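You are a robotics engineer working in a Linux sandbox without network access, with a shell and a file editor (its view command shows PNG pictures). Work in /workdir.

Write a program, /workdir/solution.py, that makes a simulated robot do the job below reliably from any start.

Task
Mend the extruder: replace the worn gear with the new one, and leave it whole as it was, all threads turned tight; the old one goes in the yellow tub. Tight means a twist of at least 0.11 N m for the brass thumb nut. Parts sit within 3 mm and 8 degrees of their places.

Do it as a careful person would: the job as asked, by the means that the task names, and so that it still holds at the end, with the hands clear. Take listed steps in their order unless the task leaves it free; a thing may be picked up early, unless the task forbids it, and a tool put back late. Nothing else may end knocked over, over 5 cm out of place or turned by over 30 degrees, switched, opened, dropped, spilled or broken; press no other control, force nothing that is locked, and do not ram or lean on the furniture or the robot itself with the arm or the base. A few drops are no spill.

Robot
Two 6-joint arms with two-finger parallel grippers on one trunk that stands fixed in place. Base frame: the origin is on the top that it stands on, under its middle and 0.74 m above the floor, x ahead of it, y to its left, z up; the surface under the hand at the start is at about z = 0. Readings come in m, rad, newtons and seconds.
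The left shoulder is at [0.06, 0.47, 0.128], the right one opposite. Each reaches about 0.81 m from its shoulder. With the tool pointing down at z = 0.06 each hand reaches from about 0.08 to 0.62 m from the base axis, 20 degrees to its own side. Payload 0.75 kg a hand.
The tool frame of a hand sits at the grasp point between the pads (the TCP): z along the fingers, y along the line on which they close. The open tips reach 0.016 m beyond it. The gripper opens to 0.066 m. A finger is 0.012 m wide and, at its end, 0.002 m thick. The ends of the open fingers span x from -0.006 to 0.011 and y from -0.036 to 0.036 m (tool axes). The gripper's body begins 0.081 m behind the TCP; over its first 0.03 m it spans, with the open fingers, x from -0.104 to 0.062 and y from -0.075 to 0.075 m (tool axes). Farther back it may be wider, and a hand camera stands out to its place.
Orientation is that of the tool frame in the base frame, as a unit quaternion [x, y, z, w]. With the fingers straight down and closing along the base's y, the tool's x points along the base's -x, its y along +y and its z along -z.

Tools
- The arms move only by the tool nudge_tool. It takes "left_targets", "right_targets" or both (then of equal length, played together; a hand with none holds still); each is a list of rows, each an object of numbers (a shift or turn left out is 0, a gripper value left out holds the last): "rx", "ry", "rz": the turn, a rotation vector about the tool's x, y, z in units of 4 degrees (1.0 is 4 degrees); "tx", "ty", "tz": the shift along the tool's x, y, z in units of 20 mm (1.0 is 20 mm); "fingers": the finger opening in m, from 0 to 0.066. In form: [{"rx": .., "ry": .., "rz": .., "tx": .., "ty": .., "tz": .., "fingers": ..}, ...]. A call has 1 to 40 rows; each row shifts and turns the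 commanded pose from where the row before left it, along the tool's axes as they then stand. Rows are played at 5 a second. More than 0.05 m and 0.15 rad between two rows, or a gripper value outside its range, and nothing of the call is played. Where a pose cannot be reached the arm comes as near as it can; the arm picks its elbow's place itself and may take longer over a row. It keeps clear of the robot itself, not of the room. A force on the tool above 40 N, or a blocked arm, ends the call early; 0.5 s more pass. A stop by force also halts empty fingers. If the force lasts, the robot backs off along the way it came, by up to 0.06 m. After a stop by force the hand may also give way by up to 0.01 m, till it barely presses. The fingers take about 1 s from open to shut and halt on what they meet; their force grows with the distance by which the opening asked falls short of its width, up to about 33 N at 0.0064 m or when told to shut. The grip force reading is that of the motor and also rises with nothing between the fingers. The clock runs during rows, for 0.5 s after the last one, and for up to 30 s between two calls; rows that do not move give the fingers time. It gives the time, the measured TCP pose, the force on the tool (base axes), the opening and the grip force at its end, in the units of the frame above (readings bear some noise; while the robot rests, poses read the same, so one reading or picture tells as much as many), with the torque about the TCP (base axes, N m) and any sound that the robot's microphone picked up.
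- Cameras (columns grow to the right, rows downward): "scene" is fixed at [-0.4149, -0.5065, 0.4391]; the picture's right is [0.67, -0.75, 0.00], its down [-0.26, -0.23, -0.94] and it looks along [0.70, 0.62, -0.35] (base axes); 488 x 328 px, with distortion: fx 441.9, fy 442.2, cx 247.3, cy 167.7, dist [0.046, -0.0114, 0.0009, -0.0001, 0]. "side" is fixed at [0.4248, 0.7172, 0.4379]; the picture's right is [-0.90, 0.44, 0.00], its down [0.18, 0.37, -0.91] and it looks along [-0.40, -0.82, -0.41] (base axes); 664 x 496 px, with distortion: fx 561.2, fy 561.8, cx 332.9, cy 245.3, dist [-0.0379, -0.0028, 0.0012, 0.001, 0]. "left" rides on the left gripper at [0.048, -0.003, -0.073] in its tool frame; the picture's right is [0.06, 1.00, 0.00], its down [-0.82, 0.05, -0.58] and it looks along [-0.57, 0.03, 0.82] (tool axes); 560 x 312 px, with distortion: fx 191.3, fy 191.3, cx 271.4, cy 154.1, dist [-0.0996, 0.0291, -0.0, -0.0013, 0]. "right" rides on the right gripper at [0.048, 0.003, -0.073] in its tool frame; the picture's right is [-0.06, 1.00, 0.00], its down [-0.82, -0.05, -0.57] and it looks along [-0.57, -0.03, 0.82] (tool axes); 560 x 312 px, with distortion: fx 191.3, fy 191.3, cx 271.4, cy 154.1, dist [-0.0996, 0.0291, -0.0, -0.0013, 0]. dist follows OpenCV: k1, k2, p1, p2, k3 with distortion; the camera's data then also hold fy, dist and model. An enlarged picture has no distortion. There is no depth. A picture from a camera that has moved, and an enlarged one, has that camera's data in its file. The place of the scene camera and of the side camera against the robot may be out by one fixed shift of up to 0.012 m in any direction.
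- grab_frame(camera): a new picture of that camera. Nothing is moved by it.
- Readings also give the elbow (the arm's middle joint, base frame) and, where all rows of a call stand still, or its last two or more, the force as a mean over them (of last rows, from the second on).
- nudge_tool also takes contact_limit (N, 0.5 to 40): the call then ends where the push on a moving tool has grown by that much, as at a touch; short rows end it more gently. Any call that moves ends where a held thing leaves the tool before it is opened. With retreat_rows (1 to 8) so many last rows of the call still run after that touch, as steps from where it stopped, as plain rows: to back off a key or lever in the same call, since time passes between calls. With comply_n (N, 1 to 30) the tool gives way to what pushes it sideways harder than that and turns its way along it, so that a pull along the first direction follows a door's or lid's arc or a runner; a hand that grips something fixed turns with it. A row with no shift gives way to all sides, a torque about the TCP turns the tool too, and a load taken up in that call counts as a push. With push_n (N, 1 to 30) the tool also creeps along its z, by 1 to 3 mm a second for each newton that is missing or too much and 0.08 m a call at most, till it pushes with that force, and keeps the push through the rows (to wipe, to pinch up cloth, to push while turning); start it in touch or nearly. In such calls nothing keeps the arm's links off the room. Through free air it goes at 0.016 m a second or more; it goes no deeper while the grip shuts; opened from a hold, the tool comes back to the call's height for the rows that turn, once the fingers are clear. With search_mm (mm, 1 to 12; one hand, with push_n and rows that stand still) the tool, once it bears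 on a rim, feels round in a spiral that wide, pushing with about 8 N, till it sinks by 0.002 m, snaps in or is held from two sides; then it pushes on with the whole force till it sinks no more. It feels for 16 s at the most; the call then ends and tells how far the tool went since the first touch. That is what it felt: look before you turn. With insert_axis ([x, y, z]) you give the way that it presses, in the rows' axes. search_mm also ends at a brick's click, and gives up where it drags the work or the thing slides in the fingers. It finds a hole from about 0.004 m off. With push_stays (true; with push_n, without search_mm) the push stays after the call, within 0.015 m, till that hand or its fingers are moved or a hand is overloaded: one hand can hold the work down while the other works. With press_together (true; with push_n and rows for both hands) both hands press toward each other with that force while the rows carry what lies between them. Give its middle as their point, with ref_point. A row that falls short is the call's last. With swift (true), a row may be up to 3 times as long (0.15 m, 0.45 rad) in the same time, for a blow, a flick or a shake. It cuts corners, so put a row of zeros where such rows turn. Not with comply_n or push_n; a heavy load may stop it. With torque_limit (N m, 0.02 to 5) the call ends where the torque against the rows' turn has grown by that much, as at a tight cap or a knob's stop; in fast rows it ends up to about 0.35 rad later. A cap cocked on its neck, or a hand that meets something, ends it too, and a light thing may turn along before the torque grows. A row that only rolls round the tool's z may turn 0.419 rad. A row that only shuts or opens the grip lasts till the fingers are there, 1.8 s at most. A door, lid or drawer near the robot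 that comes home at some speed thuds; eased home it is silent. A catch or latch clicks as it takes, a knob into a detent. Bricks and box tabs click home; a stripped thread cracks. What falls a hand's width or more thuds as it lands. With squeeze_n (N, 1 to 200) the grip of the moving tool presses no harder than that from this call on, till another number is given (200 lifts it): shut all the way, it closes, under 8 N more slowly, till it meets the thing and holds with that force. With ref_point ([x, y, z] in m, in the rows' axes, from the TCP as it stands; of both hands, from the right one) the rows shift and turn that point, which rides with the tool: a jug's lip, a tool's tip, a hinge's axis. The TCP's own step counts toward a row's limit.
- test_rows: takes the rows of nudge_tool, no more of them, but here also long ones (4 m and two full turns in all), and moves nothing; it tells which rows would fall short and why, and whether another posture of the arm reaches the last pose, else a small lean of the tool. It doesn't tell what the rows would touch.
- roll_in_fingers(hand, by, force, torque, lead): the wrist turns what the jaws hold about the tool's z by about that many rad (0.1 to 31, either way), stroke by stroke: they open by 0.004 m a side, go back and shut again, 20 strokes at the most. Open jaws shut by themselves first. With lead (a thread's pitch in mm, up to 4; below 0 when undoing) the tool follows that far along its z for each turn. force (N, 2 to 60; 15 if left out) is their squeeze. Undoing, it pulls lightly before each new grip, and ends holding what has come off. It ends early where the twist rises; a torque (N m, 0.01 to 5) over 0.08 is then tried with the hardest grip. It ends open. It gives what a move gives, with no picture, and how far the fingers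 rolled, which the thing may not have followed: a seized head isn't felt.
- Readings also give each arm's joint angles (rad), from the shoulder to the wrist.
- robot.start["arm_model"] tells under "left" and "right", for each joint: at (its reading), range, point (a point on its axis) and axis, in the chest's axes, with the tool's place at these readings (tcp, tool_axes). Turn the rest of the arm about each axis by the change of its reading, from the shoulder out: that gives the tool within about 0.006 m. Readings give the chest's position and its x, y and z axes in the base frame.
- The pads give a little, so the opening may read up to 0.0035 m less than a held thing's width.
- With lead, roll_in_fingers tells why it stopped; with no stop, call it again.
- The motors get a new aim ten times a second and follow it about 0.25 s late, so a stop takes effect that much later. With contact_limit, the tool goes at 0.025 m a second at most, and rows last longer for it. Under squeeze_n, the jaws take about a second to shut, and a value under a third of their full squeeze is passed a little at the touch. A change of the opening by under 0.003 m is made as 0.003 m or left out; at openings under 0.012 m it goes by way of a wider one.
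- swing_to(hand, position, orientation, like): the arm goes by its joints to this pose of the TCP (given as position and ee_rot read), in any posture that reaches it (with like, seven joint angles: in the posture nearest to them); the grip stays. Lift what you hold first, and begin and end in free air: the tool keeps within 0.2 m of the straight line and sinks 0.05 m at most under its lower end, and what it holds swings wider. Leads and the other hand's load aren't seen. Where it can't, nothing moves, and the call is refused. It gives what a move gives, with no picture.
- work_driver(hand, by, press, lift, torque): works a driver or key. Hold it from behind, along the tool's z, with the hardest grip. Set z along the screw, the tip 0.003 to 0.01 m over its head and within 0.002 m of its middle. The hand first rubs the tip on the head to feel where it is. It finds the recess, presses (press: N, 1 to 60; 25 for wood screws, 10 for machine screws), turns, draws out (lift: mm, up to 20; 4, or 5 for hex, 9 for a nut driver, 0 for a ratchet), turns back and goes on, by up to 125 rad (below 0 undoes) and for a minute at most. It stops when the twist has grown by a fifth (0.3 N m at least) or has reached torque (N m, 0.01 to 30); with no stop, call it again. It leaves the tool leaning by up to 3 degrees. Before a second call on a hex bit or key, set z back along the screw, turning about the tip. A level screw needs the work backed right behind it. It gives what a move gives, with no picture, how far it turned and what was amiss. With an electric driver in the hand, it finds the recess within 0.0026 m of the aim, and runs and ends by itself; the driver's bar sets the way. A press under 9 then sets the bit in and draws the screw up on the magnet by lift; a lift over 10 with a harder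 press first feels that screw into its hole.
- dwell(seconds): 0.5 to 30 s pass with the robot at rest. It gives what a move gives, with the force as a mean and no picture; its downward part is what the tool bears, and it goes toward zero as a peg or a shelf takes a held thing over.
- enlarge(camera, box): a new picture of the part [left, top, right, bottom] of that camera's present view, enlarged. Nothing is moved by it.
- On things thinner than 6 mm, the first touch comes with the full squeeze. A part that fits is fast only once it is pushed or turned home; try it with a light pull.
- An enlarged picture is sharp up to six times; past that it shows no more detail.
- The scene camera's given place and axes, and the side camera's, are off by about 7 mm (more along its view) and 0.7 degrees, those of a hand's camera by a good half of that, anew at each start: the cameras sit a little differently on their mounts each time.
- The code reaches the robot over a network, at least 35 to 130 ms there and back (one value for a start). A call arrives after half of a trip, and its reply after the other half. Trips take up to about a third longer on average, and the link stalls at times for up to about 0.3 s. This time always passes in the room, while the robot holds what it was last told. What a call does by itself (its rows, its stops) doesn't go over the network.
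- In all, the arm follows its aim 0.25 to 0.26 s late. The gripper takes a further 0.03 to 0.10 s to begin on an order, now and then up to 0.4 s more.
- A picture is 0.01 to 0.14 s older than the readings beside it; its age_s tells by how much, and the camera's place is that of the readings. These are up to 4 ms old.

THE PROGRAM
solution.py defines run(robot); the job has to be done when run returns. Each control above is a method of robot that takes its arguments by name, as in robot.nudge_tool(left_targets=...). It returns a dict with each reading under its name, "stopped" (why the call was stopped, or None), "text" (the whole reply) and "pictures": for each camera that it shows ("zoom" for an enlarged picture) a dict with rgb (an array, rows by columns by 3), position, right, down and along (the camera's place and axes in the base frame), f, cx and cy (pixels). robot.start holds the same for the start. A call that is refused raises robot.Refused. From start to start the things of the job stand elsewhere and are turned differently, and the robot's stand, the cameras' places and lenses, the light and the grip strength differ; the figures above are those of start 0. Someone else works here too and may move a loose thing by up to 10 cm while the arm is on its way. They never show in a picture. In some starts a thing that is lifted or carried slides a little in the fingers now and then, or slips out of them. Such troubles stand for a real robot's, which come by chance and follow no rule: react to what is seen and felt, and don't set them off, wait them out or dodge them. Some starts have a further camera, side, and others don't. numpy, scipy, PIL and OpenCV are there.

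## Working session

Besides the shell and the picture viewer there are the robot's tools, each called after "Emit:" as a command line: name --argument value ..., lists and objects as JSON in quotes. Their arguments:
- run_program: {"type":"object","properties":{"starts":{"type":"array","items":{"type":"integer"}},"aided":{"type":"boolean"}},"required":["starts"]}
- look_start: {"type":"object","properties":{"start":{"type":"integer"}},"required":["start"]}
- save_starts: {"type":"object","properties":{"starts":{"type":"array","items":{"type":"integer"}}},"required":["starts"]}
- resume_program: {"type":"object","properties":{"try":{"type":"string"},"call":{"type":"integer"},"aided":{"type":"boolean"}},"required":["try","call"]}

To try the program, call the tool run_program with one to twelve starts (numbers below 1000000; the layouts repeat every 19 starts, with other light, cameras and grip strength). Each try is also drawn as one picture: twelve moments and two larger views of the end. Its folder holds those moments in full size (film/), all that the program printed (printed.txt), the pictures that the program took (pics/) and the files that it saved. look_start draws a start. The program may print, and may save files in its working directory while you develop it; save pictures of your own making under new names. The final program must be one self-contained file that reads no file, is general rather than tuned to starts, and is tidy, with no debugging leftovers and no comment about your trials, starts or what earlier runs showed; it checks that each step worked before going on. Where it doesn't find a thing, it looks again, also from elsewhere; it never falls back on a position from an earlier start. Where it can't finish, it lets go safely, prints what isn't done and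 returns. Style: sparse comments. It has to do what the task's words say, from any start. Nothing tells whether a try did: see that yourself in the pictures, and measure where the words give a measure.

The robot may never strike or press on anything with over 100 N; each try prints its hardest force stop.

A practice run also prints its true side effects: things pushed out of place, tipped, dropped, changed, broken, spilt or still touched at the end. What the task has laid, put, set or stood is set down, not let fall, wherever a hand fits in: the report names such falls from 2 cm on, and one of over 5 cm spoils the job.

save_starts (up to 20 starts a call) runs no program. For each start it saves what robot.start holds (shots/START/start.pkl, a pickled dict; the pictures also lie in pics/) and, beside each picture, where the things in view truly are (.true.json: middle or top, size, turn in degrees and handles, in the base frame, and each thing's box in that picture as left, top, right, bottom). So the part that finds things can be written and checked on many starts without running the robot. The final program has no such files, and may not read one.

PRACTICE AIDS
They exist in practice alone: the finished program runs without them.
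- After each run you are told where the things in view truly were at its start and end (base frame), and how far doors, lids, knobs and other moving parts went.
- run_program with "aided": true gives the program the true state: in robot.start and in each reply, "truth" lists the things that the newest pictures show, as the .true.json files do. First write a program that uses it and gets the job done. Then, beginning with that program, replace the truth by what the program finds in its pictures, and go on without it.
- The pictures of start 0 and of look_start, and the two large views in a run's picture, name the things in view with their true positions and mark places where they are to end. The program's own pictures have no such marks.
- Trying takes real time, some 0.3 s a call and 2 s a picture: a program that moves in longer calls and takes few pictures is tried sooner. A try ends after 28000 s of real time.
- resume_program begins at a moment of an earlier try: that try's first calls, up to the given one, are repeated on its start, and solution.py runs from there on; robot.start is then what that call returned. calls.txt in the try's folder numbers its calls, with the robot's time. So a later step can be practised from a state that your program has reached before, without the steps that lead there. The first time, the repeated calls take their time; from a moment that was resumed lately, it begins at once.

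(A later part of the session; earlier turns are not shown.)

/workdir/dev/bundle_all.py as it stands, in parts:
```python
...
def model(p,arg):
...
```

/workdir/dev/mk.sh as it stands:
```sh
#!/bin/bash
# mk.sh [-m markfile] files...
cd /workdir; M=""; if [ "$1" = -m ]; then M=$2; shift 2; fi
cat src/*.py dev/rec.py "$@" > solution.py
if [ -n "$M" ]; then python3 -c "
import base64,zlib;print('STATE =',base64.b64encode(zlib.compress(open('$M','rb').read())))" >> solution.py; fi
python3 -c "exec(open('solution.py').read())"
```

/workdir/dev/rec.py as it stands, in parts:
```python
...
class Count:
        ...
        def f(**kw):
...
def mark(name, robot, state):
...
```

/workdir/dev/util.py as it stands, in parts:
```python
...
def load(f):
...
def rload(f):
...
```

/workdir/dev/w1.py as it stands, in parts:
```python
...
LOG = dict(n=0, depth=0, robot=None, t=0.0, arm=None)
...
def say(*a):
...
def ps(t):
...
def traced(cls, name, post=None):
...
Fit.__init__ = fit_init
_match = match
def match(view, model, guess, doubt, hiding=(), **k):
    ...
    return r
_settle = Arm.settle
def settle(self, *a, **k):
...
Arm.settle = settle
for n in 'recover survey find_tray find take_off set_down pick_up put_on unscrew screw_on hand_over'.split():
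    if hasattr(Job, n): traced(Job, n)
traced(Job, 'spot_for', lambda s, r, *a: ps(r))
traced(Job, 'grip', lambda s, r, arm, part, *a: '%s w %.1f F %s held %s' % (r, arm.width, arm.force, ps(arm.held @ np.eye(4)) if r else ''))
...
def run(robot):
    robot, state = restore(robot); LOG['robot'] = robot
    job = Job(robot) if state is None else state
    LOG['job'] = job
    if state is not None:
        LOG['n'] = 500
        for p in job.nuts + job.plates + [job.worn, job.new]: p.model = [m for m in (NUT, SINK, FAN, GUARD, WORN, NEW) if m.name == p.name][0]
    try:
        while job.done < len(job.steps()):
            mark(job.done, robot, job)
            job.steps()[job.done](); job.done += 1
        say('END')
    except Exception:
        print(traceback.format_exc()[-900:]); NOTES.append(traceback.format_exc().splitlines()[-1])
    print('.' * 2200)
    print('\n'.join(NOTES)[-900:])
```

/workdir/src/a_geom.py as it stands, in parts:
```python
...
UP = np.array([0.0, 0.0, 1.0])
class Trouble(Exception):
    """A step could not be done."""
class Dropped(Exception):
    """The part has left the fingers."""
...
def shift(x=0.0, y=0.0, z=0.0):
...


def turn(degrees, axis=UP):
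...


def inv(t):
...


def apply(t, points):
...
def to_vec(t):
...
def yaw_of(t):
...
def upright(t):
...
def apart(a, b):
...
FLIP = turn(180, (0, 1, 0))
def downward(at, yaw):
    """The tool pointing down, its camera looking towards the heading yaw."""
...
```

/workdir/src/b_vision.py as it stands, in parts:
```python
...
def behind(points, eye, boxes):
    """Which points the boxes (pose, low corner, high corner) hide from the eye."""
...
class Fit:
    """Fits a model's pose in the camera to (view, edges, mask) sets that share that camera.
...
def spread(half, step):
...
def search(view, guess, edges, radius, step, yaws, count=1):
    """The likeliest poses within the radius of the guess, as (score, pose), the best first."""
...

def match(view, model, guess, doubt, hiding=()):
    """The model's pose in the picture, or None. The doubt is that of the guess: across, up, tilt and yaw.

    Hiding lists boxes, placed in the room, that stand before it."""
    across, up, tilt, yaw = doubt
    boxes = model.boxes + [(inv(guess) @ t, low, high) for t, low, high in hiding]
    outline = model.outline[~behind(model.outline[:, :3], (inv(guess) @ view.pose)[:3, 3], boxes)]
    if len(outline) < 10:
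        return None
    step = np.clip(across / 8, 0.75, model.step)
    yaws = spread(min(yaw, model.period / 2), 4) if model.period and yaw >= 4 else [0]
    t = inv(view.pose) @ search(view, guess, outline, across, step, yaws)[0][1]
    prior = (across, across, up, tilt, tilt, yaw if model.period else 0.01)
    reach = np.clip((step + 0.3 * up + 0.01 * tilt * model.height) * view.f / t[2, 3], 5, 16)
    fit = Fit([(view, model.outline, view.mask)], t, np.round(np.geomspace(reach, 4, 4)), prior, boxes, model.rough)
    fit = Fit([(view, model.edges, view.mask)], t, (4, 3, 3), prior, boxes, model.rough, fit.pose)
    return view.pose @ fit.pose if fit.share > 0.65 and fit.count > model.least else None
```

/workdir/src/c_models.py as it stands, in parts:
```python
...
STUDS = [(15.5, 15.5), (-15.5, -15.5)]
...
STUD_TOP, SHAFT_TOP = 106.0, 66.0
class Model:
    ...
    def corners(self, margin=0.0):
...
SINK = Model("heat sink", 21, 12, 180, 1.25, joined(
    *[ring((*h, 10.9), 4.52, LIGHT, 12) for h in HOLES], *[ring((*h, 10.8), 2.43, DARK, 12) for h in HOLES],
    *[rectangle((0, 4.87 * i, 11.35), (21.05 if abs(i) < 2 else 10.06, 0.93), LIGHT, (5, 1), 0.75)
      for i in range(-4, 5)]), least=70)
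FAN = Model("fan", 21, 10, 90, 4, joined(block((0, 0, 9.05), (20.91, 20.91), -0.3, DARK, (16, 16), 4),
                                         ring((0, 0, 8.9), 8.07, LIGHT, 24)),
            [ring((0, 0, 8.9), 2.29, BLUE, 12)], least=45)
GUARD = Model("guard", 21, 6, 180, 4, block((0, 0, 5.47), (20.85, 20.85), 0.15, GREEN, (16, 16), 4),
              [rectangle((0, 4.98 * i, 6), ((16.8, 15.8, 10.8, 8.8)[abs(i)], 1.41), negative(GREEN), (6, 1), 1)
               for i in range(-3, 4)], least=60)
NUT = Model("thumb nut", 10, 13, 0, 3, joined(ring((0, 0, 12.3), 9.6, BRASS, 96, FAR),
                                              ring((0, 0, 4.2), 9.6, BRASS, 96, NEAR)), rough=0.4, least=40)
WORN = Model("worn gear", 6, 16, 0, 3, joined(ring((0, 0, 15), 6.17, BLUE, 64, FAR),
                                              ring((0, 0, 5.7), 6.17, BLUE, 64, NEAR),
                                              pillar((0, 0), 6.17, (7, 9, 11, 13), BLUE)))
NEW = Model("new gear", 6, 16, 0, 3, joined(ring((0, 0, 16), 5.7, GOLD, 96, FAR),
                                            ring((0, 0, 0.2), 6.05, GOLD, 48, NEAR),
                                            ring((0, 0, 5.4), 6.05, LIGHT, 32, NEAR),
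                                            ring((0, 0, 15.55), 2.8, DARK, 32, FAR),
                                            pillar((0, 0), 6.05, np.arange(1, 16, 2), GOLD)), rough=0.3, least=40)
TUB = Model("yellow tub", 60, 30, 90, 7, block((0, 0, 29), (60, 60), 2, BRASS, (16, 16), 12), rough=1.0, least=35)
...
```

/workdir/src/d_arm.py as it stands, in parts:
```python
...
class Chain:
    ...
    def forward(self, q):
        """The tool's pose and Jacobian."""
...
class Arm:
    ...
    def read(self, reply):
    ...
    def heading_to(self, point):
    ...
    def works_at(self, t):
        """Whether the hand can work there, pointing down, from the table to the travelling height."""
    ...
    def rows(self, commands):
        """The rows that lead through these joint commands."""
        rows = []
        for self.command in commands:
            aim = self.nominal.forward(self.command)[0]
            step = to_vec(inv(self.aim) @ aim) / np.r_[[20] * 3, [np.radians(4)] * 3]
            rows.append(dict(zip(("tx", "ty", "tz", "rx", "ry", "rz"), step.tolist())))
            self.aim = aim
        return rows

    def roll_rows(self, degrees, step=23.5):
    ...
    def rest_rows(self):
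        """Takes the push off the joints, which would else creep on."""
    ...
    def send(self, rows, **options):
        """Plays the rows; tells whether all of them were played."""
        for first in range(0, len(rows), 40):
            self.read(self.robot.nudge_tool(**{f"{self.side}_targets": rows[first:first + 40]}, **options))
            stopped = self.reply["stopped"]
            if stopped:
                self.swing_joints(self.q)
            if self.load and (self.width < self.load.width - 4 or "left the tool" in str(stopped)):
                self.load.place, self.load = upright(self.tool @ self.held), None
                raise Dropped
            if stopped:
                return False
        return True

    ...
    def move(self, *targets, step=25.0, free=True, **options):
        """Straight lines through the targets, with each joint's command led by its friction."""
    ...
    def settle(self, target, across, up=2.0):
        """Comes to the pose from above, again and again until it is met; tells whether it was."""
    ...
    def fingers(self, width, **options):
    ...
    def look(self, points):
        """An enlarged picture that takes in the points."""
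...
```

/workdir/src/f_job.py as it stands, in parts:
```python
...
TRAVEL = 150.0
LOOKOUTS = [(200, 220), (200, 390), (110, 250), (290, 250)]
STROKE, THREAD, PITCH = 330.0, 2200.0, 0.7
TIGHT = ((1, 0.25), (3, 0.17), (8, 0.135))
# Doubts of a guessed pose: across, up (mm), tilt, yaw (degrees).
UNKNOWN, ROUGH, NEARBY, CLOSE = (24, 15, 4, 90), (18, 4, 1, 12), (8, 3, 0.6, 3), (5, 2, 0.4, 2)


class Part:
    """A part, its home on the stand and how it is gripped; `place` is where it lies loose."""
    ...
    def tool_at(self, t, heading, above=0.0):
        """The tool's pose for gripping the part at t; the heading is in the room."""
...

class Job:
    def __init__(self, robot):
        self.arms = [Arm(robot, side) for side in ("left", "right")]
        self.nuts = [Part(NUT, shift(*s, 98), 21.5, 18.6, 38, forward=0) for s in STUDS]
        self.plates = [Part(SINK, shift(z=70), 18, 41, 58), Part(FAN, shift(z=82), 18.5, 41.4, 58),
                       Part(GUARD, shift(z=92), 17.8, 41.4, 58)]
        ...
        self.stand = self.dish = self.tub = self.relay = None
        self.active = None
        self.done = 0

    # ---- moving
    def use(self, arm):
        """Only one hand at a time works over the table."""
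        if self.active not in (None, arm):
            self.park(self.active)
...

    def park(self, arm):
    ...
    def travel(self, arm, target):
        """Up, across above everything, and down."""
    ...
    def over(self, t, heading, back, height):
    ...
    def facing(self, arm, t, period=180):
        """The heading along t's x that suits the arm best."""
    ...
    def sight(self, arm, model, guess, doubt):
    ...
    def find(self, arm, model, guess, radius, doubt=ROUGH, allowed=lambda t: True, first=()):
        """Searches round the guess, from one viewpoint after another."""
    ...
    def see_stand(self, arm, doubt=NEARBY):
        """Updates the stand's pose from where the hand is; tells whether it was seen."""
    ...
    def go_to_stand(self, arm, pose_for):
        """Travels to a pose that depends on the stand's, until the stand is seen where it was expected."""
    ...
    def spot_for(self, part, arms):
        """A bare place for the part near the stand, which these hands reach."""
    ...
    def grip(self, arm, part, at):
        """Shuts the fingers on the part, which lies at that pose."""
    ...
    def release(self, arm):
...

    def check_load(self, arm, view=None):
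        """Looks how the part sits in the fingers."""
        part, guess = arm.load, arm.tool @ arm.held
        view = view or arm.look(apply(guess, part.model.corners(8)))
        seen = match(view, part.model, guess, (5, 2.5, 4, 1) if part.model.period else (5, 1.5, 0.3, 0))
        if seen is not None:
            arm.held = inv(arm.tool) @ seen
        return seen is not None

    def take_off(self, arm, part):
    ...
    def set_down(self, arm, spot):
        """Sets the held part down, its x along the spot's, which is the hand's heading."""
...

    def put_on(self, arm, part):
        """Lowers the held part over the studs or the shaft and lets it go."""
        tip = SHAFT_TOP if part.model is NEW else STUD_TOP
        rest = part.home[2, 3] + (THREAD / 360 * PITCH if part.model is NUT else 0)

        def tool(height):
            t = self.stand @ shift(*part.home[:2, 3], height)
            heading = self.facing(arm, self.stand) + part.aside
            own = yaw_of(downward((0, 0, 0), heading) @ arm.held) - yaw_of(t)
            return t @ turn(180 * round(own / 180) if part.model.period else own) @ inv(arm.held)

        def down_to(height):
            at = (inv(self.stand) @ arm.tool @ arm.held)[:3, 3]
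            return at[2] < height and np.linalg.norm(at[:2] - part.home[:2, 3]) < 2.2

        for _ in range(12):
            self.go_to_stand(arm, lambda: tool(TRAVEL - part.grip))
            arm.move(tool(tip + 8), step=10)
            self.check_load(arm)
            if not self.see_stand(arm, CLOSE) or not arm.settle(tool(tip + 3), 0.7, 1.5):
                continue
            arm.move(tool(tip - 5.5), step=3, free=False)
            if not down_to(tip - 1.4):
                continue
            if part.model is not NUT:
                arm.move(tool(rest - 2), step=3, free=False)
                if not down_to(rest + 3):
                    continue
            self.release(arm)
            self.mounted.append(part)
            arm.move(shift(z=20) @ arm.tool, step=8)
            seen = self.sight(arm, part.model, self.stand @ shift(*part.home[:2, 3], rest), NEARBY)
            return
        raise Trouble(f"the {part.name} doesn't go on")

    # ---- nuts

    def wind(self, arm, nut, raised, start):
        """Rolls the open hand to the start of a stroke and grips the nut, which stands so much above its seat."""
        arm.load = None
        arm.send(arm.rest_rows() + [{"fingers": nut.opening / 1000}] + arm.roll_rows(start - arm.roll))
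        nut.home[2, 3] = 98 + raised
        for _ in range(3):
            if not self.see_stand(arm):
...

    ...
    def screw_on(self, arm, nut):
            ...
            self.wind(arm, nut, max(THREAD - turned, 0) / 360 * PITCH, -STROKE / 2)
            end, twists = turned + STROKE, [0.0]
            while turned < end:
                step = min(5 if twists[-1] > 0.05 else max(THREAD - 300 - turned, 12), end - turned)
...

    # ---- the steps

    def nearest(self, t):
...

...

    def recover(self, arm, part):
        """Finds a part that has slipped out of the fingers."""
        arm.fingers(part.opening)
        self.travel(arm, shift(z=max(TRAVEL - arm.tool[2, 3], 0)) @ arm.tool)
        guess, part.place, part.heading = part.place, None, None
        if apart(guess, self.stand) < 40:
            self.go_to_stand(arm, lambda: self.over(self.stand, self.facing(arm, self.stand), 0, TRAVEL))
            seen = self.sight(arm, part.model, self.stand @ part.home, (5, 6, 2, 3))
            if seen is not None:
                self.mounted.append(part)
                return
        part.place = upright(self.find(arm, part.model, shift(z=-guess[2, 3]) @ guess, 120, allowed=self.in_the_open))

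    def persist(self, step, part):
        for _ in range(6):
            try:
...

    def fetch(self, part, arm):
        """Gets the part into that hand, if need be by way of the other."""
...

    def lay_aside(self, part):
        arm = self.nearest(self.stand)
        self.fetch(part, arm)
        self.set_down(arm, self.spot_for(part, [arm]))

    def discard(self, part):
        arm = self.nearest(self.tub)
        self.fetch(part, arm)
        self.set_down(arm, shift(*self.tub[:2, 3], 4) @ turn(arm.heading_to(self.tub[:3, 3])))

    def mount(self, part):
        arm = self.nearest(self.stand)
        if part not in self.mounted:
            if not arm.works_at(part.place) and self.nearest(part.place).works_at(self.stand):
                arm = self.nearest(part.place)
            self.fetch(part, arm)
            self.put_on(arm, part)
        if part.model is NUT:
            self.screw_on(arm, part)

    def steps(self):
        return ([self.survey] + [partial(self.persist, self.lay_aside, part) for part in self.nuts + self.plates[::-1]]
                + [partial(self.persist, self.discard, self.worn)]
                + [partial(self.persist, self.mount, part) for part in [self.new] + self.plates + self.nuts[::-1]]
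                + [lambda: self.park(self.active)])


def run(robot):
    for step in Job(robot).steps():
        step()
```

```bash
cd /workdir && python3 - <<'E'
p='src/b_vision.py'; s=open(p).read()
old=s[s.index('def match(view'):]
new='''def fit_near(view, model, guess, doubt, hiding=()):
    """The share of the model's edges that the picture shows, and the pose near the guess that gives it.

    The doubt is that of the guess: across, up, tilt and yaw. Hiding lists boxes in the room that stand before it."""
    across, up, tilt, yaw = doubt
    boxes = model.boxes + [(inv(guess) @ t, low, high) for t, low, high in hiding]
    outline = model.outline[~behind(model.outline[:, :3], (inv(guess) @ view.pose)[:3, 3], boxes)]
    if len(outline) < 10:
        return 0.0, guess
    step = np.clip(across / 8, 0.75, model.step)
    yaws = spread(min(yaw, model.period / 2), 4) if model.period and yaw >= 4 else [0]
    t = inv(view.pose) @ search(view, guess, outline, across, step, yaws)[0][1]
    prior = (across, across, up, tilt, tilt, yaw if model.period else 0.01)
    reach = np.clip((step + 0.3 * up + 0.01 * tilt * model.height) * view.f / t[2, 3], 5, 16)
    fit = Fit([(view, model.outline, view.mask)], t, np.round(np.geomspace(reach, 4, 4)), prior, boxes, model.rough)
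    fit = Fit([(view, model.edges, view.mask)], t, (4, 3, 3), prior, boxes, model.rough, fit.pose)
    return fit.share * (fit.count > model.least), view.pose @ fit.pose


def match(view, model, guess, doubt, hiding=(), heights=(0,)):
    """The model's pose in the picture, or None; the guess is tried at each of the heights above it."""
    fits = [fit_near(view, model, shift(z=z) @ guess, doubt, hiding) for z in heights]
    share, seen = fits[np.argmax([share - 0.012 * abs(z) for (share, _), z in zip(fits, heights)])]
    return seen if share > 0.65 else None
'''
open(p,'w').write(s.replace(old,new))
E
cat > dev/h1.py <<'E'
exec(open('/workdir/dev/util.py').read())
from multiprocessing import Pool
cv2.setNumThreads(1)
MS={m.name[:4].strip():m for m in (NUT,SINK,FAN,GUARD,WORN,NEW)}
PERT=[(0,0),(0,5),(0,-5),(2,0),(-2,2),(2,3)]
H=(0,-2.5,2.5,-5,5,-7.5,7.5,10)
def one(f):
    m=pickle.load(open(f,'rb')); name=os.path.basename(f)[5:-4]; M=MS[name]
    d=rload(os.path.dirname(f)+'/p'+os.path.basename(f)[1:4]+'.pkl')
    if not d.get('load'): return None
    out=[]; g=m['guess']
    for x,z in PERT:
        r=match(d['v'],M,shift(*(x*d['tool'][:3,0]+z*UP))@g,(3,2.5,4,1) if M.period else (2.25,2.5,0.3,0),(),H)
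        out.append((inv(d['tool'])@r)[:3,3]-(inv(d['tool'])@g)[:3,3] if r is not None else [np.nan]*3)
        if (x,z)==(0,0) and r is not None: g=r
    return name,f,m['ok'],np.array(out)
if __name__=='__main__':
    fs=[f for g in ('021_*',) for k in (sys.argv[1:] or MS) for f in sorted(glob.glob('/workdir/runs/%s/m*_%s.pkl'%(g,k)))]
    R=[r for r in Pool(2).map(one,fs) if r]
    for k in sys.argv[1:] or MS:
        A=np.array([r[3] for r in R if r[0]==k]); print(k,len(A))
        for j,z in enumerate(PERT):
            print('   ',z,'fail',np.isnan(A[:,j,0]).sum(),'mean',np.nanmean(A[:,j],0),'sd',np.nanstd(A[:,j],0),'|x|>1.2:',(np.abs(A[:,j,0])>1.2).sum())
    for r in R:
        if not np.abs(r[3][0]).max()<1.3: print(r[1][14:],r[3][0])
E
time python3 dev/h1.py
```

```text
thum 68
    (0, 0) fail 0 mean [-0.12  0.02  0.13] sd [0.22 0.06 0.4 ] |x|>1.2: 0
    (0, 5) fail 0 mean [ 0.6  -0.   -1.08] sd [0.12 0.05 0.18] |x|>1.2: 1
    (0, -5) fail 0 mean [-0.62  0.01  1.12] sd [0.11 0.06 0.16] |x|>1.2: 1
    (2, 0) fail 0 mean [-0.02  0.    0.04] sd [0.05 0.01 0.09] |x|>1.2: 0
    (-2, 2) fail 0 mean [ 0.22 -0.   -0.39] sd [0.06 0.02 0.1 ] |x|>1.2: 0
    (2, 3) fail 0 mean [ 0.37 -0.   -0.66] sd [0.08 0.04 0.12] |x|>1.2: 0
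heat 38
    (0, 0) fail 0 mean [-0.19  0.01 -0.22] sd [0.54 0.1  2.44] |x|>1.2: 1
    (0, 5) fail 0 mean [ 0.02  0.   -0.03] sd [0.02 0.01 0.02] |x|>1.2: 0
    (0, -5) fail 0 mean [-0.02 -0.    0.02] sd [0.01 0.   0.02] |x|>1.2: 0
    (2, 0) fail 0 mean [-0.  0.  0.] sd [0.01 0.   0.01] |x|>1.2: 0
    (-2, 2) fail 0 mean [ 0.01  0.   -0.01] sd [0.01 0.01 0.01] |x|>1.2: 0
    (2, 3) fail 0 mean [ 0.02  0.   -0.02] sd [0.01 0.01 0.01] |x|>1.2: 0
fan 34
    (0, 0) fail 0 mean [ 0.02  0.   -0.03] sd [0.35 0.05 0.62] |x|>1.2: 0
    (0, 5) fail 0 mean [ 0.01  0.   -0.02] sd [0.02 0.   0.02] |x|>1.2: 0
    (0, -5) fail 0 mean [-0.01 -0.    0.02] sd [0.01 0.   0.01] |x|>1.2: 0
    (2, 0) fail 0 mean [ 0.    0.   -0.01] sd [0.03 0.   0.04] |x|>1.2: 0
    (-2, 2) fail 0 mean [ 0.   -0.   -0.01] sd [0.01 0.   0.01] |x|>1.2: 0
    (2, 3) fail 0 mean [ 0.01  0.   -0.02] sd [0.03 0.   0.04] |x|>1.2: 0
guar 36
    (0, 0) fail 0 mean [ 0.03 -0.01 -0.06] sd [0.43 0.04 0.33] |x|>1.2: 0
    (0, 5) fail 0 mean [ 0.01  0.   -0.03] sd [0.01 0.01 0.02] |x|>1.2: 0
    (0, -5) fail 0 mean [-0.02 -0.    0.05] sd [0.02 0.01 0.04] |x|>1.2: 0
    (2, 0) fail 0 mean [ 0.    0.   -0.01] sd [0.02 0.03 0.04] |x|>1.2: 0
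    (-2, 2) fail 0 mean [ 0.01  0.   -0.02] sd [0.01 0.03 0.01] |x|>1.2: 0
    (2, 3) fail 0 mean [ 0.01  0.   -0.02] sd [0.03 0.03 0.07] |x|>1.2: 0
worn 20
    (0, 0) fail 0 mean [ 0.1  -0.05 -0.12] sd [0.54 0.06 0.57] |x|>1.2: 1
    (0, 5) fail 0 mean [ 0.04 -0.01 -0.09] sd [0.01 0.01 0.02] |x|>1.2: 0
    (0, -5) fail 0 mean [-0.04 -0.    0.09] sd [0.01 0.   0.02] |x|>1.2: 0
    (2, 0) fail 0 mean [-0. -0.  0.] sd [0.01 0.   0.02] |x|>1.2: 0
    (-2, 2) fail 0 mean [ 0.02 -0.01 -0.03] sd [0.01 0.01 0.01] |x|>1.2: 0
    (2, 3) fail 0 mean [ 0.03 -0.01 -0.05] sd [0.01 0.01 0.02] |x|>1.2: 0
new 30
    (0, 0) fail 0 mean [ 0.04  0.01 -0.03] sd [0.39 0.13 0.69] |x|>1.2: 1
    (0, 5) fail 0 mean [ 0.59 -0.01 -1.22] sd [0.24 0.07 0.59] |x|>1.2: 1
    (0, -5) fail 0 mean [-0.51 -0.02  1.03] sd [0.38 0.07 0.83] |x|>1.2: 0
    (2, 0) fail 0 mean [ 0.05 -0.01 -0.12] sd [0.21 0.05 0.48] |x|>1.2: 0
    (-2, 2) fail 0 mean [ 0.23 -0.01 -0.49] sd [0.2  0.07 0.52] |x|>1.2: 0
    (2, 3) fail 0 mean [ 0.41 -0.   -0.87] sd [0.19 0.07 0.49] |x|>1.2: 1
021_start41/m043_thum.pkl [-0.42 -0.01  2.73]
021_start41/m080_heat.pkl [  2.19   0.53 -14.24]
021_start45/m077_heat.pkl [0.11 0.02 4.78]
021_start54/m084_fan.pkl [-0.38 -0.02  2.7 ]
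021_start51/m063_worn.pkl [-1.46 -0.06 -0.55]
021_start54/m092_worn.pkl [ 0.66 -0.11 -1.35]
021_start41/m064_new.pkl [ 0.55  0.05 -1.33]
021_start52/m070_new.pkl [ 0.89 -0.01 -2.43]
real	1m37.320s
user	3m3.506s
sys	0m0.997s
```

```bash
cd /workdir && cp -r src /tmp/src_021 && python3 - <<'E'
def sub(p,old,new):
    s=open(p).read(); assert s.count(old)==1,(p,old,s.count(old)); open(p,'w').write(s.replace(old,new))
p='src/d_arm.py'
sub(p,'''        for self.command in commands:
            aim = self.nominal.forward(self.command)[0]
            step = to_vec(inv(self.aim) @ aim) / np.r_[[20] * 3, [np.radians(4)] * 3]
            rows.append(dict(zip(("tx", "ty", "tz", "rx", "ry", "rz"), step.tolist())))
            self.aim = aim
        return rows
''','''        for command in commands:
            way = to_vec(inv(self.aim) @ self.nominal.forward(command)[0])
            count = int(max(np.linalg.norm(way[:3]) / 45, np.linalg.norm(way[3:]) / 0.135)) + 1
            for self.command in np.linspace(self.command, command, count + 1)[1:]:
                aim = self.nominal.forward(self.command)[0]
                step = to_vec(inv(self.aim) @ aim) / np.r_[[20] * 3, [np.radians(4)] * 3]
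                rows.append(dict(zip(("tx", "ty", "tz", "rx", "ry", "rz"), step.tolist())))
                self.aim = aim
        return rows
''')
p='src/f_job.py'
sub(p,'''        self.active = None
        self.done = 0
''','''        self.active = None
''')
sub(p,'''    def check_load(self, arm, view=None):
        """Looks how the part sits in the fingers."""
        part, guess = arm.load, arm.tool @ arm.held
        view = view or arm.look(apply(guess, part.model.corners(8)))
        seen = match(view, part.model, guess, (5, 2.5, 4, 1) if part.model.period else (5, 1.5, 0.3, 0))
        if seen is not None:
            arm.held = inv(arm.tool) @ seen
        return seen is not None
''','''    def check_load(self, arm):
        """Looks how the part sits in the fingers, where it may have slid."""
        model, guess = arm.load.model, arm.tool @ arm.held
        view = arm.look(apply(guess, model.corners(8)))
        seen = match(view, model, guess, HELD_PLATE if model.period else HELD_ROUND, heights=spread(7.5, 2.5))
        if seen is not None:
            arm.held = inv(arm.tool) @ seen
''')
sub(p,'''(8, 3, 0.6, 3), (5, 2, 0.4, 2)
''','''(8, 3, 0.6, 3), (5, 2, 0.4, 2)
HELD_PLATE, HELD_ROUND = (3, 2.5, 4, 1), (2.25, 2.5, 0.3, 0)
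''')
s=open(p).read()
old=s[s.index('    def put_on(self'):s.index('    # ---- nuts')]
sub(p,old,'''    def put_on(self, arm, part):
        """Lowers the held part over the studs or the shaft and lets it go."""
        tip = SHAFT_TOP if part.model is NEW else STUD_TOP
        if part.model is NUT:
            part.home[2, 3] = SEAT + THREAD / 360 * PITCH
        rest = part.home[2, 3]

        def tool(height):
            t = self.stand @ shift(*part.home[:2, 3], height)
            heading = self.facing(arm, self.stand) + part.aside
            own = yaw_of(downward((0, 0, 0), heading) @ arm.held) - yaw_of(t)
            return t @ turn(180 * round(own / 180) if part.model.period else own) @ inv(arm.held)

        def sinks(height, below):
            arm.move(tool(height), step=3, free=False)
            if part.model.period:
                self.check_load(arm)
            at = (inv(self.stand) @ arm.tool @ arm.held)[:3, 3]
            return at[2] < below and np.linalg.norm(at[:2] - part.home[:2, 3]) < 3

        for _ in range(12):
            self.go_to_stand(arm, lambda: tool(TRAVEL - part.grip))
            self.check_load(arm)
            arm.move(tool(tip + 8), step=10)
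            self.check_load(arm)
            if not self.see_stand(arm, CLOSE) or not arm.settle(tool(tip + 3), 0.7, 1.5):
                continue
            if part.model is NUT:
                seated = sinks(tip - 5.5, tip - 1.4)
            else:
                seated = any(sinks(tip - depth, tip - 3.5) for depth in (5.5, 8)) and sinks(rest - 2, rest + 2.5)
            if seated:
                part.place = self.release(arm)
                arm.move(shift(z=20) @ arm.tool, step=8)
                if not self.is_home(arm, part):
                    raise Dropped
                return
        raise Trouble(f"the {part.name} doesn't go on")

    def is_home(self, arm, part):
        """Whether the part is seen in its place on the stand, where it is then counted."""
        self.mounted.append(part)
        self.see_stand(arm)
        home = self.stand @ part.home
        seen = self.sight(arm, part.model, home, NEARBY)
        if seen is None or apart(seen, home) > 3 or abs(seen[2, 3] - home[2, 3]) > 5:
            self.mounted.pop()
            return False
        part.place = None
        return True

''')
sub(p,"STROKE, THREAD, PITCH = 330.0, 2200.0, 0.7","STROKE, THREAD, PITCH, SEAT = 330.0, 2200.0, 0.7, 98.0")
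sub(p,"shift(*s, 98)","shift(*s, SEAT)")
sub(p,"nut.home[2, 3] = 98 + raised","nut.home[2, 3] = SEAT + raised")
sub(p,"nut.home[2, 3] = 98\n","nut.home[2, 3] = SEAT\n")
sub(p,'''            end, twists = turned + STROKE, [0.0]
''','''            arm.move(shift(z=-2) @ arm.tool, step=2, free=False)
            end, twists = turned + STROKE, [0.0]
''')
s=open(p).read()
old=s[s.index('    def recover(self'):s.index('    def persist(')]
sub(p,old,'''    def recover(self, arm, part):
        """Finds a part that has slipped out of the fingers."""
        arm.fingers(part.opening)
        self.travel(arm, shift(z=max(TRAVEL - arm.tool[2, 3], 0)) @ arm.tool)
        guess, part.place, part.heading = part.place, None, None
        if part in self.mounted:
            self.mounted.remove(part)
        if apart(guess, self.stand) < 40:
            for aside, back in ((part.aside, 0), (part.aside, 25), (-40, 0)):
                self.travel(arm, self.over(guess, self.facing(arm, self.stand) + aside, back, TRAVEL))
                if self.is_home(arm, part):
                    return
        part.place = upright(self.find(arm, part.model, shift(z=-guess[2, 3]) @ guess, 120, allowed=self.in_the_open))

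''')
s=open(p).read()
old=s[s.index('    def discard(self'):s.index('    def mount(')]
sub(p,old,'''    def discard(self, part):
        arm = self.nearest(self.tub)
        self.fetch(part, arm)
        self.tub = upright(self.find(arm, TUB, self.tub, 110))
        self.set_down(arm, shift(*self.tub[:2, 3], 4) @ turn(arm.heading_to(self.tub[:3, 3])))

''')
E
grep -n "def set_down" -A16 src/f_job.py | head -20
```

```text
227:    def set_down(self, arm, spot):
228-        """Sets the held part down, its x along the spot's, which is the hand's heading."""
229-        part = arm.load
230-        self.travel(arm, part.tool_at(spot, yaw_of(spot), TRAVEL - part.grip - spot[2, 3]))
231-        self.check_load(arm)
232-        rest = spot @ turn(yaw_of(arm.tool @ arm.held) - yaw_of(spot)) @ inv(arm.held)
233-        arm.move(shift(z=10) @ rest, step=12)
234-        arm.move(shift(z=-3) @ rest, step=3, free=False)
235-        part.place, part.heading = upright(self.release(arm)), yaw_of(spot)
236-        arm.move(shift(z=30) @ arm.tool, step=8)
237-        seen = self.sight(arm, part.model, part.place, NEARBY)
238-        if seen is not None:
239-            part.place = upright(seen)
240-
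241-    def pick_up(self, arm, part):
242-        """Takes a part that lies loose."""
243-        self.use(arm)
```

```bash
cd /workdir && python3 - <<'E'
def sub(p,old,new):
    s=open(p).read(); assert s.count(old)==1,(p,old,s.count(old)); open(p,'w').write(s.replace(old,new))
def between(p,a,b,new):
    s=open(p).read(); i=s.index(a); j=s.index(b,i) if b else len(s); open(p,'w').write(s[:i]+new+s[j:])
p='src/f_job.py'
sub(p,'''            self.check_load(arm)
            arm.move(tool(tip + 8), step=10)
''','''            arm.move(tool(tip + 8), step=10)
''')
sub(p,'''class Job:
''','''class Nut(Part):
    """A thumb nut; `out` is how far it is turned up from its seat, `idle` the twists of its free run."""

    def __init__(self, stud):
        super().__init__(NUT, shift(*stud, SEAT), 21.5, 18.6, 38, forward=0)
        self.out, self.idle = 0.0, []

    def set_out(self, degrees):
        self.out = degrees
        self.home[2, 3] = SEAT + np.clip(degrees, 0, THREAD) / 360 * PITCH


class Job:
''')
sub(p,"[Part(NUT, shift(*s, SEAT), 21.5, 18.6, 38, forward=0) for s in STUDS]","[Nut(stud) for stud in STUDS]")
sub(p,'''        if part.model is NUT:
            part.home[2, 3] = SEAT + THREAD / 360 * PITCH
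''','')
between(p,'    def wind(self','    # ---- the steps','''    def wind(self, arm, nut, start):
        """Rolls the open hand to the start of a stroke and grips the nut."""
        arm.load = None
        arm.send(arm.rest_rows() + [{"fingers": nut.opening / 1000}] + arm.roll_rows(start - arm.roll))
        for _ in range(4):
            if not self.see_stand(arm):
                self.above_nut(arm, nut)
                arm.send(arm.rest_rows() + arm.roll_rows(start - arm.roll))
                continue
            target = nut.tool_at(self.stand @ nut.home, yaw_of(arm.tool @ FLIP), (SEAT - nut.home[2, 3]) / 4)
            if arm.tool[2, 3] > target[2, 3] + 15:
                arm.move(shift(z=10) @ target, step=8)
                continue
            arm.settle(target @ shift(0.5), 0.85)
            if self.grip(arm, nut, self.stand @ nut.home):
                return
        raise Trouble("the thumb nut can't be gripped")

    def above_nut(self, arm, nut):
        self.go_to_stand(arm, lambda: nut.tool_at(self.stand @ nut.home, self.facing(arm, self.stand), 28))

    def unscrew(self, arm, nut):
        """Turns the nut until it can be lifted off."""
        arm.fingers(nut.opening)
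        self.above_nut(arm, nut)
        for _ in range(11):
            self.wind(arm, nut, STROKE / 2)
            arm.send(arm.roll_rows(-STROKE))
            nut.set_out(nut.out + STROKE)
            if nut.out > THREAD:
                before = arm.tool[2, 3]
                arm.move(shift(z=3) @ arm.tool, step=2, free=False)
                if arm.tool[2, 3] > before + 1.5:
                    self.mounted.remove(nut)
                    nut.set_out(THREAD)
                    arm.move(shift(z=12) @ arm.tool, step=4)
                    return
        raise Trouble("a thumb nut doesn't come off")

    def screw_on(self, arm, nut):
        """Turns the nut down until the twist stays well above that of its free run."""
        for _ in range(12):
            self.wind(arm, nut, -STROKE / 2)
            arm.move(shift(z=-2) @ arm.tool, step=2, free=False)
            end, twists = nut.out - STROKE, [0.0]
            while nut.out > end:
                step = min(5 if twists[-1] > 0.05 else max(nut.out - 300, 12), nut.out - end)
                arm.send(arm.roll_rows(step))
                nut.set_out(nut.out - step)
                twists.append(-arm.twist - np.median(nut.idle) if len(nut.idle) >= 4 else 0.0)
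                if twists[-1] < 0.05:
                    nut.idle.append(-arm.twist)
                if any(len(twists) > n and min(np.mean(twists[-n:]), twists[-1] + 0.03) > level for n, level in TIGHT):
                    nut.set_out(0.0)
                    return self.leave_at_home(arm, nut)
        raise Trouble("a thumb nut doesn't turn tight")

''')
sub(p,'''                part.place = self.release(arm)
                arm.move(shift(z=20) @ arm.tool, step=8)
                if not self.is_home(arm, part):
                    raise Dropped
                return
        raise Trouble(f"the {part.name} doesn't go on")
''','''                return self.leave_at_home(arm, part)
        raise Trouble(f"the {part.name} doesn't go on")

    def leave_at_home(self, arm, part):
        part.place = self.release(arm)
        arm.move(shift(z=20) @ arm.tool, step=8)
        if not self.is_home(arm, part):
            raise Dropped
''')
sub(p,'''        self.mounted.append(part)
        self.see_stand(arm)
        home = self.stand @ part.home
        seen = self.sight(arm, part.model, home, NEARBY)
        if seen is None or apart(seen, home) > 3 or abs(seen[2, 3] - home[2, 3]) > 5:
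            self.mounted.pop()
            return False
        part.place = None
        return True
''','''        others = [other for other in self.mounted if other is not part]
        self.mounted = others + [part]
        self.see_stand(arm)
        home = self.stand @ part.home
        seen = self.sight(arm, part.model, home, NEARBY)
        if seen is None or apart(seen, home) > 3 or abs(seen[2, 3] - home[2, 3]) > 5:
            self.mounted = others
            return False
        part.place = None
        return True
''')
sub(p,'''        if part in self.mounted:
            self.mounted.remove(part)
        if apart(guess''','''        if apart(guess''')
between(p,'    def lay_aside(self',None,'''    def lay_aside(self, part):
        arm = self.nearest(self.stand)
        self.fetch(part, arm)
        self.set_down(arm, self.spot_for(part, [arm]))

    def see_tub(self, arm):
        self.travel(arm, self.over(self.tub, arm.heading_to(self.tub[:3, 3]), 90, TRAVEL))
        seen = self.sight(arm, TUB, self.tub, ROUGH)
        self.tub = upright(self.find(arm, TUB, self.tub, 120) if seen is None else seen)

    def discard(self, part):
        arm = self.nearest(self.tub)
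        for _ in range(4):
            if part.place is not None and np.abs((inv(self.tub) @ part.place)[:2, 3]).max() < 55:
                return
            self.fetch(part, arm)
            self.see_tub(arm)
            self.set_down(arm, shift(*self.tub[:2, 3], 4) @ turn(arm.heading_to(self.tub[:3, 3])))
            self.see_tub(arm)
        raise Trouble(f"the {part.name} doesn't stay in the tub")

    def mount(self, part):
        arm = self.nearest(self.stand)
        if part not in self.mounted:
            if not arm.works_at(part.place) and self.nearest(part.place).works_at(self.stand):
                arm = self.nearest(part.place)
            self.fetch(part, arm)
            self.put_on(arm, part)
        if part.model is NUT:
            self.screw_on(self.active, part)

    def steps(self):
        """What is to be done, in words and as a call."""
        plan = [("take off the {}", self.lay_aside, part) for part in self.nuts + self.plates[::-1]]
        plan += [("put the {} in the tub", self.discard, self.worn)]
        plan += [("fit the {}", self.mount, part) for part in [self.new] + self.plates + self.nuts[::-1]]
        return [("look round", self.survey)] + [(words.format(part.name), partial(self.persist, step, part))
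                                                for words, step, part in plan]

    def withdraw(self):
        """Sets down what is still held and takes the hand away."""
        arm = self.active
        if arm.load in self.mounted:
            self.release(arm)
        elif arm.load:
            self.set_down(arm, self.spot_for(arm.load, [arm]))
        self.park(arm)


def run(robot):
    job = Job(robot)
    steps = job.steps()
    try:
        while steps:
            steps[0][1]()
            del steps[0]
    except (Trouble, Dropped, robot.Refused) as trouble:
        print(f"Stopped: {trouble}. Not done: {'; '.join(words for words, _ in steps)}.")
    try:
        job.withdraw()
    except (Trouble, Dropped, robot.Refused) as trouble:
        print(f"The hand isn't clear: {trouble}.")
''')
sub(p,"self.active = None\n","self.active = self.arms[0]\n")
sub(p,"if self.active not in (None, arm):","if self.active is not arm:")
sub('src/d_arm.py','''                self.load.place, self.load = upright(self.tool @ self.held), None
                raise Dropped''','''                self.load.place, self.load = upright(self.tool @ self.held), None
                raise Dropped("a part has slipped out of the fingers")''')
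sub(p,'''            raise Dropped
''','''            raise Dropped(f"the {part.name} isn't in its place")
''')
p='dev/w1.py'
sub(p,'''        while job.done < len(job.steps()):
            mark(job.done, robot, job)
            job.steps()[job.done](); job.done += 1
''','''        job.done = getattr(job, 'done', 0)
        while job.done < len(job.steps()):
            mark(job.done, robot, job)
            job.steps()[job.done][1](); job.done += 1
        job.withdraw()
''')
between(p,'_match = match','_settle = ','''_near = fit_near
def fit_near(*a, **k):
    LOG['fit'] = None; r = _near(*a, **k); LOG['fits'].append((r, LOG['fit'])); return r
_match = match
def match(view, model, guess, doubt, hiding=(), **k):
    LOG['fits'] = []
    r = _match(view, model, guess, doubt, hiding, **k)
    (_, got), f = ([x for x in LOG['fits'] if x[0][1] is r] or [max(LOG['fits'], key=lambda x: x[0][0])])[0]
    pickle.dump(dict(guess=guess, doubt=doubt, hiding=hiding, got=got, name=model.name, edges=model.edges.astype(np.float32), outline=len(model.outline), boxes=model.boxes, ok=r is not None), open('m%03d_%s.pkl' % (view.n, model.name[:4].strip()), 'wb'))
    say('p%03d' % view.n, model.name, 'ok' if r is not None else 'FAIL', '' if f is None else 'sh %.2f n %d %s d %s' % (f.share, f.count, ps(got), to_vec(inv(guess) @ got) * (1, 1, 1, 57.3, 57.3, 57.3)))
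    return r
''')
sub(p,"screw_on hand_over'","screw_on hand_over see_tub'")
sub(p,"traced(Job, 'spot_for'","traced(Job, 'is_home', lambda s, r, *a: r)\ntraced(Job, 'spot_for'")
E
dev/mk.sh dev/w1.py; grep -n "def survey" -A6 src/f_job.py
```

```text
133:    def survey(self):
134-        for arm in self.arms:
135-            self.park(arm)
136-        for arm in self.arms:
137-            arm.calibrate()
138-            first = self.stand
139-            guess, radius = (shift(220, 0), 210) if first is None else (first, 110)
```

```bash
cd /workdir && python3 - <<'E'
def sub(p,old,new):
    s=open(p).read(); assert s.count(old)==1,(p,old,s.count(old)); open(p,'w').write(s.replace(old,new))
sub('src/f_job.py','''takes the hand away."""''','''takes the hands away."""''')
sub('src/f_job.py','''[arm]))
        self.park(arm)
''','''[arm]))
        for arm in self.arms:
            self.park(arm)
''')
E
dev/mk.sh dev/w1.py
```

```text
(no output)
```

Emit:
run_program --starts '[52,41]' --aided true

```text
start 52: the program ran to its end; ended at 916 s after 665 calls; force stops 0; side effects: none; picture: runs/022_start52/film.png
truly, at the start (base frame, m): extruder motor middle [0.178, 0.064, 0.053], turned -135.0 degrees; idler lever middle [0.162, 0.059, 0.06], turned -135.0 degrees; aluminium spacer middle [0.178, 0.086, 0.06], turned -135.0 degrees; heat sink middle [0.178, 0.064, 0.076], turned -135.0 degrees; cooling fan middle [0.178, 0.064, 0.087], turned -135.0 degrees; fan guard middle [0.178, 0.064, 0.095], turned -135.0 degrees; new gear middle [0.243, 0.247, 0.012], turned -64.0 degrees; brass thumb nut middle [0.178, 0.086, 0.104], turned -135.0 degrees; brass thumb nut middle [0.178, 0.042, 0.104], turned -135.0 degrees; worn gear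 middle [0.178, 0.064, 0.06], turned -135.0 degrees; yellow tub top [0.228, -0.255, 0.004], turned -116.0 degrees; extruder leaflet middle [0.457, -0.056, 0.133], turned -95.0 degrees; spare part dish middle [0.243, 0.247, 0.006], turned -64.0 degrees; yellow tub middle [0.228, -0.255, 0.015], turned -116.0 degrees
truly, at the end (base frame, m): extruder motor middle [0.177, 0.065, 0.053], turned -137.0 degrees; idler lever middle [0.16, 0.06, 0.06], turned -137.0 degrees; aluminium spacer middle [0.177, 0.087, 0.06], turned -137.0 degrees; heat sink middle [0.177, 0.065, 0.076], turned -137.0 degrees; cooling fan middle [0.177, 0.065, 0.087], turned -137.0 degrees; fan guard middle [0.177, 0.065, 0.095], turned -137.0 degrees; new gear middle [0.177, 0.065, 0.06], turned -116.0 degrees; brass thumb nut middle [0.177, 0.087, 0.104], turned 104.0 degrees; brass thumb nut middle [0.176, 0.043, 0.104], turned 105.0 degrees; worn gear middle [0.228, -0.252, 0.012], turned -160.0 degrees; yellow tub top [0.228, -0.254, 0.004], turned -116.0 degrees; yellow tub middle [0.228, -0.254, 0.015], turned -116.0 degrees; spare part dish middle [0.243, 0.247, 0.006], turned -64.0 degrees; teal t-shirt middle [0.357, -0.552, 0.048], its own corners (two of the hem, then the upper outer ends) [[0.263, -0.561, 0.007], [0.367, -0.534, 0.006], [0.276, -0.682, 0.016], [0.288, -0.493, 0.005]], the middle of its top edge [0.467, -0.585, 0.009], 12% lying open; wash basket middle [0.365, -0.575, 0.043], turned -90.0 degrees
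1 c660  is_home L thumb nut
 911 c661   p143 extruder ok sh 0.91 n 239 (171.2 61.2 0.4 y43.1 t0.5) d [-1.14 -0.37  0.58 -0.14  0.56  0.38]
 911 c662   p144 thumb nut ok sh 0.90 n 86 (171.9 83.2 97.9 y43.1 t0.5) d [-0.73 -0.06 -0.36  0.03  0.01  0.  ]
 911 c662   -> True
 916 c665 END
...................................................................................................................................................................................................................................................................................................................................................................................................................................................................................................................................................................................................................................................................................................................................................................................................................................................................................................................................................................................................................................................................................................................................................................................................................................................................................................................................................................................................................................................................................................................................................................................................................................................................................................................................................................................................................................................................................................................................................................................................................................................................................................................................................................................................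.....................................................................................
 916 c665 END

start 41: the program ran to its end; ended at 966 s after 700 calls; force stops 0; side effects: none; picture: runs/022_start41/film.png
truly, at the start (base frame, m): extruder motor middle [0.287, -0.065, 0.053], turned -71.0 degrees; idler lever middle [0.285, -0.082, 0.06], turned -71.0 degrees; aluminium spacer middle [0.268, -0.055, 0.06], turned -71.0 degrees; heat sink middle [0.287, -0.065, 0.076], turned -71.0 degrees; cooling fan middle [0.287, -0.065, 0.087], turned -71.0 degrees; fan guard middle [0.287, -0.065, 0.095], turned -71.0 degrees; new gear middle [0.246, 0.238, 0.012], turned -81.0 degrees; brass thumb nut middle [0.268, -0.055, 0.104], turned -71.0 degrees; brass thumb nut middle [0.307, -0.075, 0.104], turned -71.0 degrees; worn gear middle [0.287, -0.065, 0.06], turned -71.0 degrees; yellow tub top [0.334, -0.257, 0.004], turned -96.0 degrees; yellow tub middle [0.334, -0.257, 0.015], turned -96.0 degrees; extruder leaflet middle [0.506, 0.058, 0.133], turned -84.0 degrees; spare part dish middle [0.246, 0.238, 0.006], turned -81.0 degrees; teal t-shirt middle [0.407, -0.552, 0.048], its own corners (two of the hem, then the upper outer ends) [[0.313, -0.56, 0.007], [0.418, -0.533, 0.006], [0.327, -0.681, 0.016], [0.338, -0.493, 0.005]], the middle of its top edge [0.518, -0.585, 0.009], 12% lying open; wash basket middle [0.415, -0.575, 0.043], turned -90.0 degrees
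truly, at the end (base frame, m): extruder motor middle [0.288, -0.065, 0.053], turned -70.0 degrees; idler lever middle [0.286, -0.082, 0.06], turned -70.0 degrees; aluminium spacer middle [0.268, -0.056, 0.06], turned -70.0 degrees; heat sink middle [0.288, -0.065, 0.076], turned -70.0 degrees; cooling fan middle [0.288, -0.065, 0.087], turned -70.0 degrees; fan guard middle [0.289, -0.065, 0.095], turned -70.0 degrees; new gear middle [0.288, -0.065, 0.06], turned -70.0 degrees; brass thumb nut middle [0.268, -0.056, 0.104], turned -80.0 degrees; brass thumb nut middle [0.308, -0.074, 0.104], turned -94.0 degrees; worn gear middle [0.336, -0.255, 0.012], turned -176.0 degrees; yellow tub top [0.334, -0.257, 0.004], turned -96.0 degrees; spare part dish middle [0.246, 0.238, 0.006], turned -81.0 degrees; yellow tub middle [0.334, -0.257, 0.015], turned -96.0 degrees; teal t-shirt middle [0.407, -0.552, 0.048], its own corners (two of the hem, then the upper outer ends) [[0.313, -0.56, 0.007], [0.418, -0.533, 0.006], [0.327, -0.681, 0.016], [0.338, -0.493, 0.005]], the middle of its top edge [0.518, -0.585, 0.009], 12% lying open; wash basket middle [0.415, -0.575, 0.043], turned -90.0 degrees
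95  is_home R thumb nut
 960 c696   p145 extruder ok sh 0.90 n 268 (291.5 -59.3 0.4 y109.9 t0.2) d [-0.55 -0.24  0.2  -0.54 -0.13 -0.15]
 960 c697   p146 thumb nut ok sh 0.99 n 95 (271.3 -50.1 97.8 y109.9 t0.2) d [-0.02 -0.02 -0.52 -0.    0.01 -0.  ]
 960 c697   -> True
 966 c700 END
...................................................................................................................................................................................................................................................................................................................................................................................................................................................................................................................................................................................................................................................................................................................................................................................................................................................................................................................................................................................................................................................................................................................................................................................................................................................................................................................................................................................................................................................................................................................................................................................................................................................................................................................................................................................................................................................................................................................................................................................................................................................................................................................................................................................................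.....................................................................................
 966 c700 END
```

```bash
cd /workdir; for f in runs/02[12]_*/printed.txt; do echo -n "${f:5:11} "; awk '/put_on . (heat|fan|guard)/{n=$5} /in stand/&&n{match($0,/in stand \(.*\) F/); s=substr($0,RSTART,RLENGTH); split(s,a," "); printf "%s:%s ", n, a[6]; n=""}' $f; echo; done; grep -E "FAIL|STOPPED" runs/022_*/printed.txt | cut -c1-170; grep -E ' roll ' runs/022_start52/printed.txt | tail -22 | awk '{printf "%s:%s ", $4,$6}'; echo; grep -E ' roll ' runs/022_start41/printed.txt | tail -32 | awk '{printf "%s:%s ", $4,$6}'
```

```text
021_start41 
021_start44 heat:y-0.2 fan:y-0.1 guard:y0.0 
021_start45 heat:y-0.0 fan:y0.0 guard:y-0.2 
021_start46 heat:y-0.1 fan:y-0.1 guard:y0.1 
021_start47 heat:y-0.1 fan:y-0.1 guard:y-0.0 
021_start48 heat:y0.0 fan:y-0.1 guard:y0.0 
021_start49 heat:y-0.1 fan:y-0.2 guard:y-0.1 
021_start50 heat:y0.1 fan:y-0.1 guard:y0.1 
021_start51 heat:y0.0 fan:y-0.0 guard:y-0.0 
021_start52 heat:y0.2 fan:y0.1 guard:y0.3 
021_start53 heat:y0.0 fan:y0.0 guard:y0.0 
021_start54 heat:y0.3 fan:y-0.2 guard:y0.0 
022_start41 heat:y0.2 fan:y0.2 guard:y-0.0 
022_start52 heat:y0.1 fan:y0.1 guard:y-0.0 
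runs/022_start41/printed.txt: 422 c268  p059 yellow tub FAIL sh 1.00 n 30 (339.8 -249.6 -1.0 y83.6 t0.0) d [ 3.98 -6.61  0.05 -0.03 -0.01 -0.23]
runs/022_start41/printed.txt: 437 c281  p064 yellow tub FAIL sh 1.00 n 32 (339.9 -250.1 -0.6 y83.2 t0.1) d [ 0.56 -1.28  0.94 -0.08  0.01 -0.43]
runs/022_start52/printed.txt: 411 c256  p064 yellow tub FAIL sh 1.00 n 29 (230.6 -255.2 4.0 y64.6 t0.4) d [-0.59 -0.96  0.37 -0.07  0.34 -0.43]
runs/022_start52/printed.txt: 426 c269  p069 yellow tub FAIL sh 1.00 n 31 (230.4 -253.4 2.9 y64.6 t0.2) d [ 2.95 -0.57 -2.04  0.01  0.2  -0.34]
-118:-0.133 -106:-0.123 -94:-0.118 -82:-0.150 -70:-0.180 -65:-0.182 -60:-0.143 -48:-0.165 -36:-0.135 -25:-0.182 -19:-0.172 -8:-0.161 4:-0.203 10:-0.204 15:-0.154 27:-0.222 31:-0.232 36:-0.231 42:-0.157 53:-0.297 58:-0.353 63:-0.344 
97:-0.191 109:-0.113 121:-0.138 133:-0.148 146:-0.159 158:-0.172 166:-0.128 -152:-0.179 -141:-0.182 -129:-0.150 -117:-0.151 -105:-0.141 -92:-0.136 -80:-0.167 -69:-0.170 -57:-0.163 -44:-0.184 -32:-0.141 -20:-0.151 -8:-0.203 -3:-0.131 8:-0.209 14:-0.195 25:-0.224 31:-0.239 35:-0.246 40:-0.257 45:-0.236 51:-0.255 56:-0.308 60:-0.375 65:-0.384 
```

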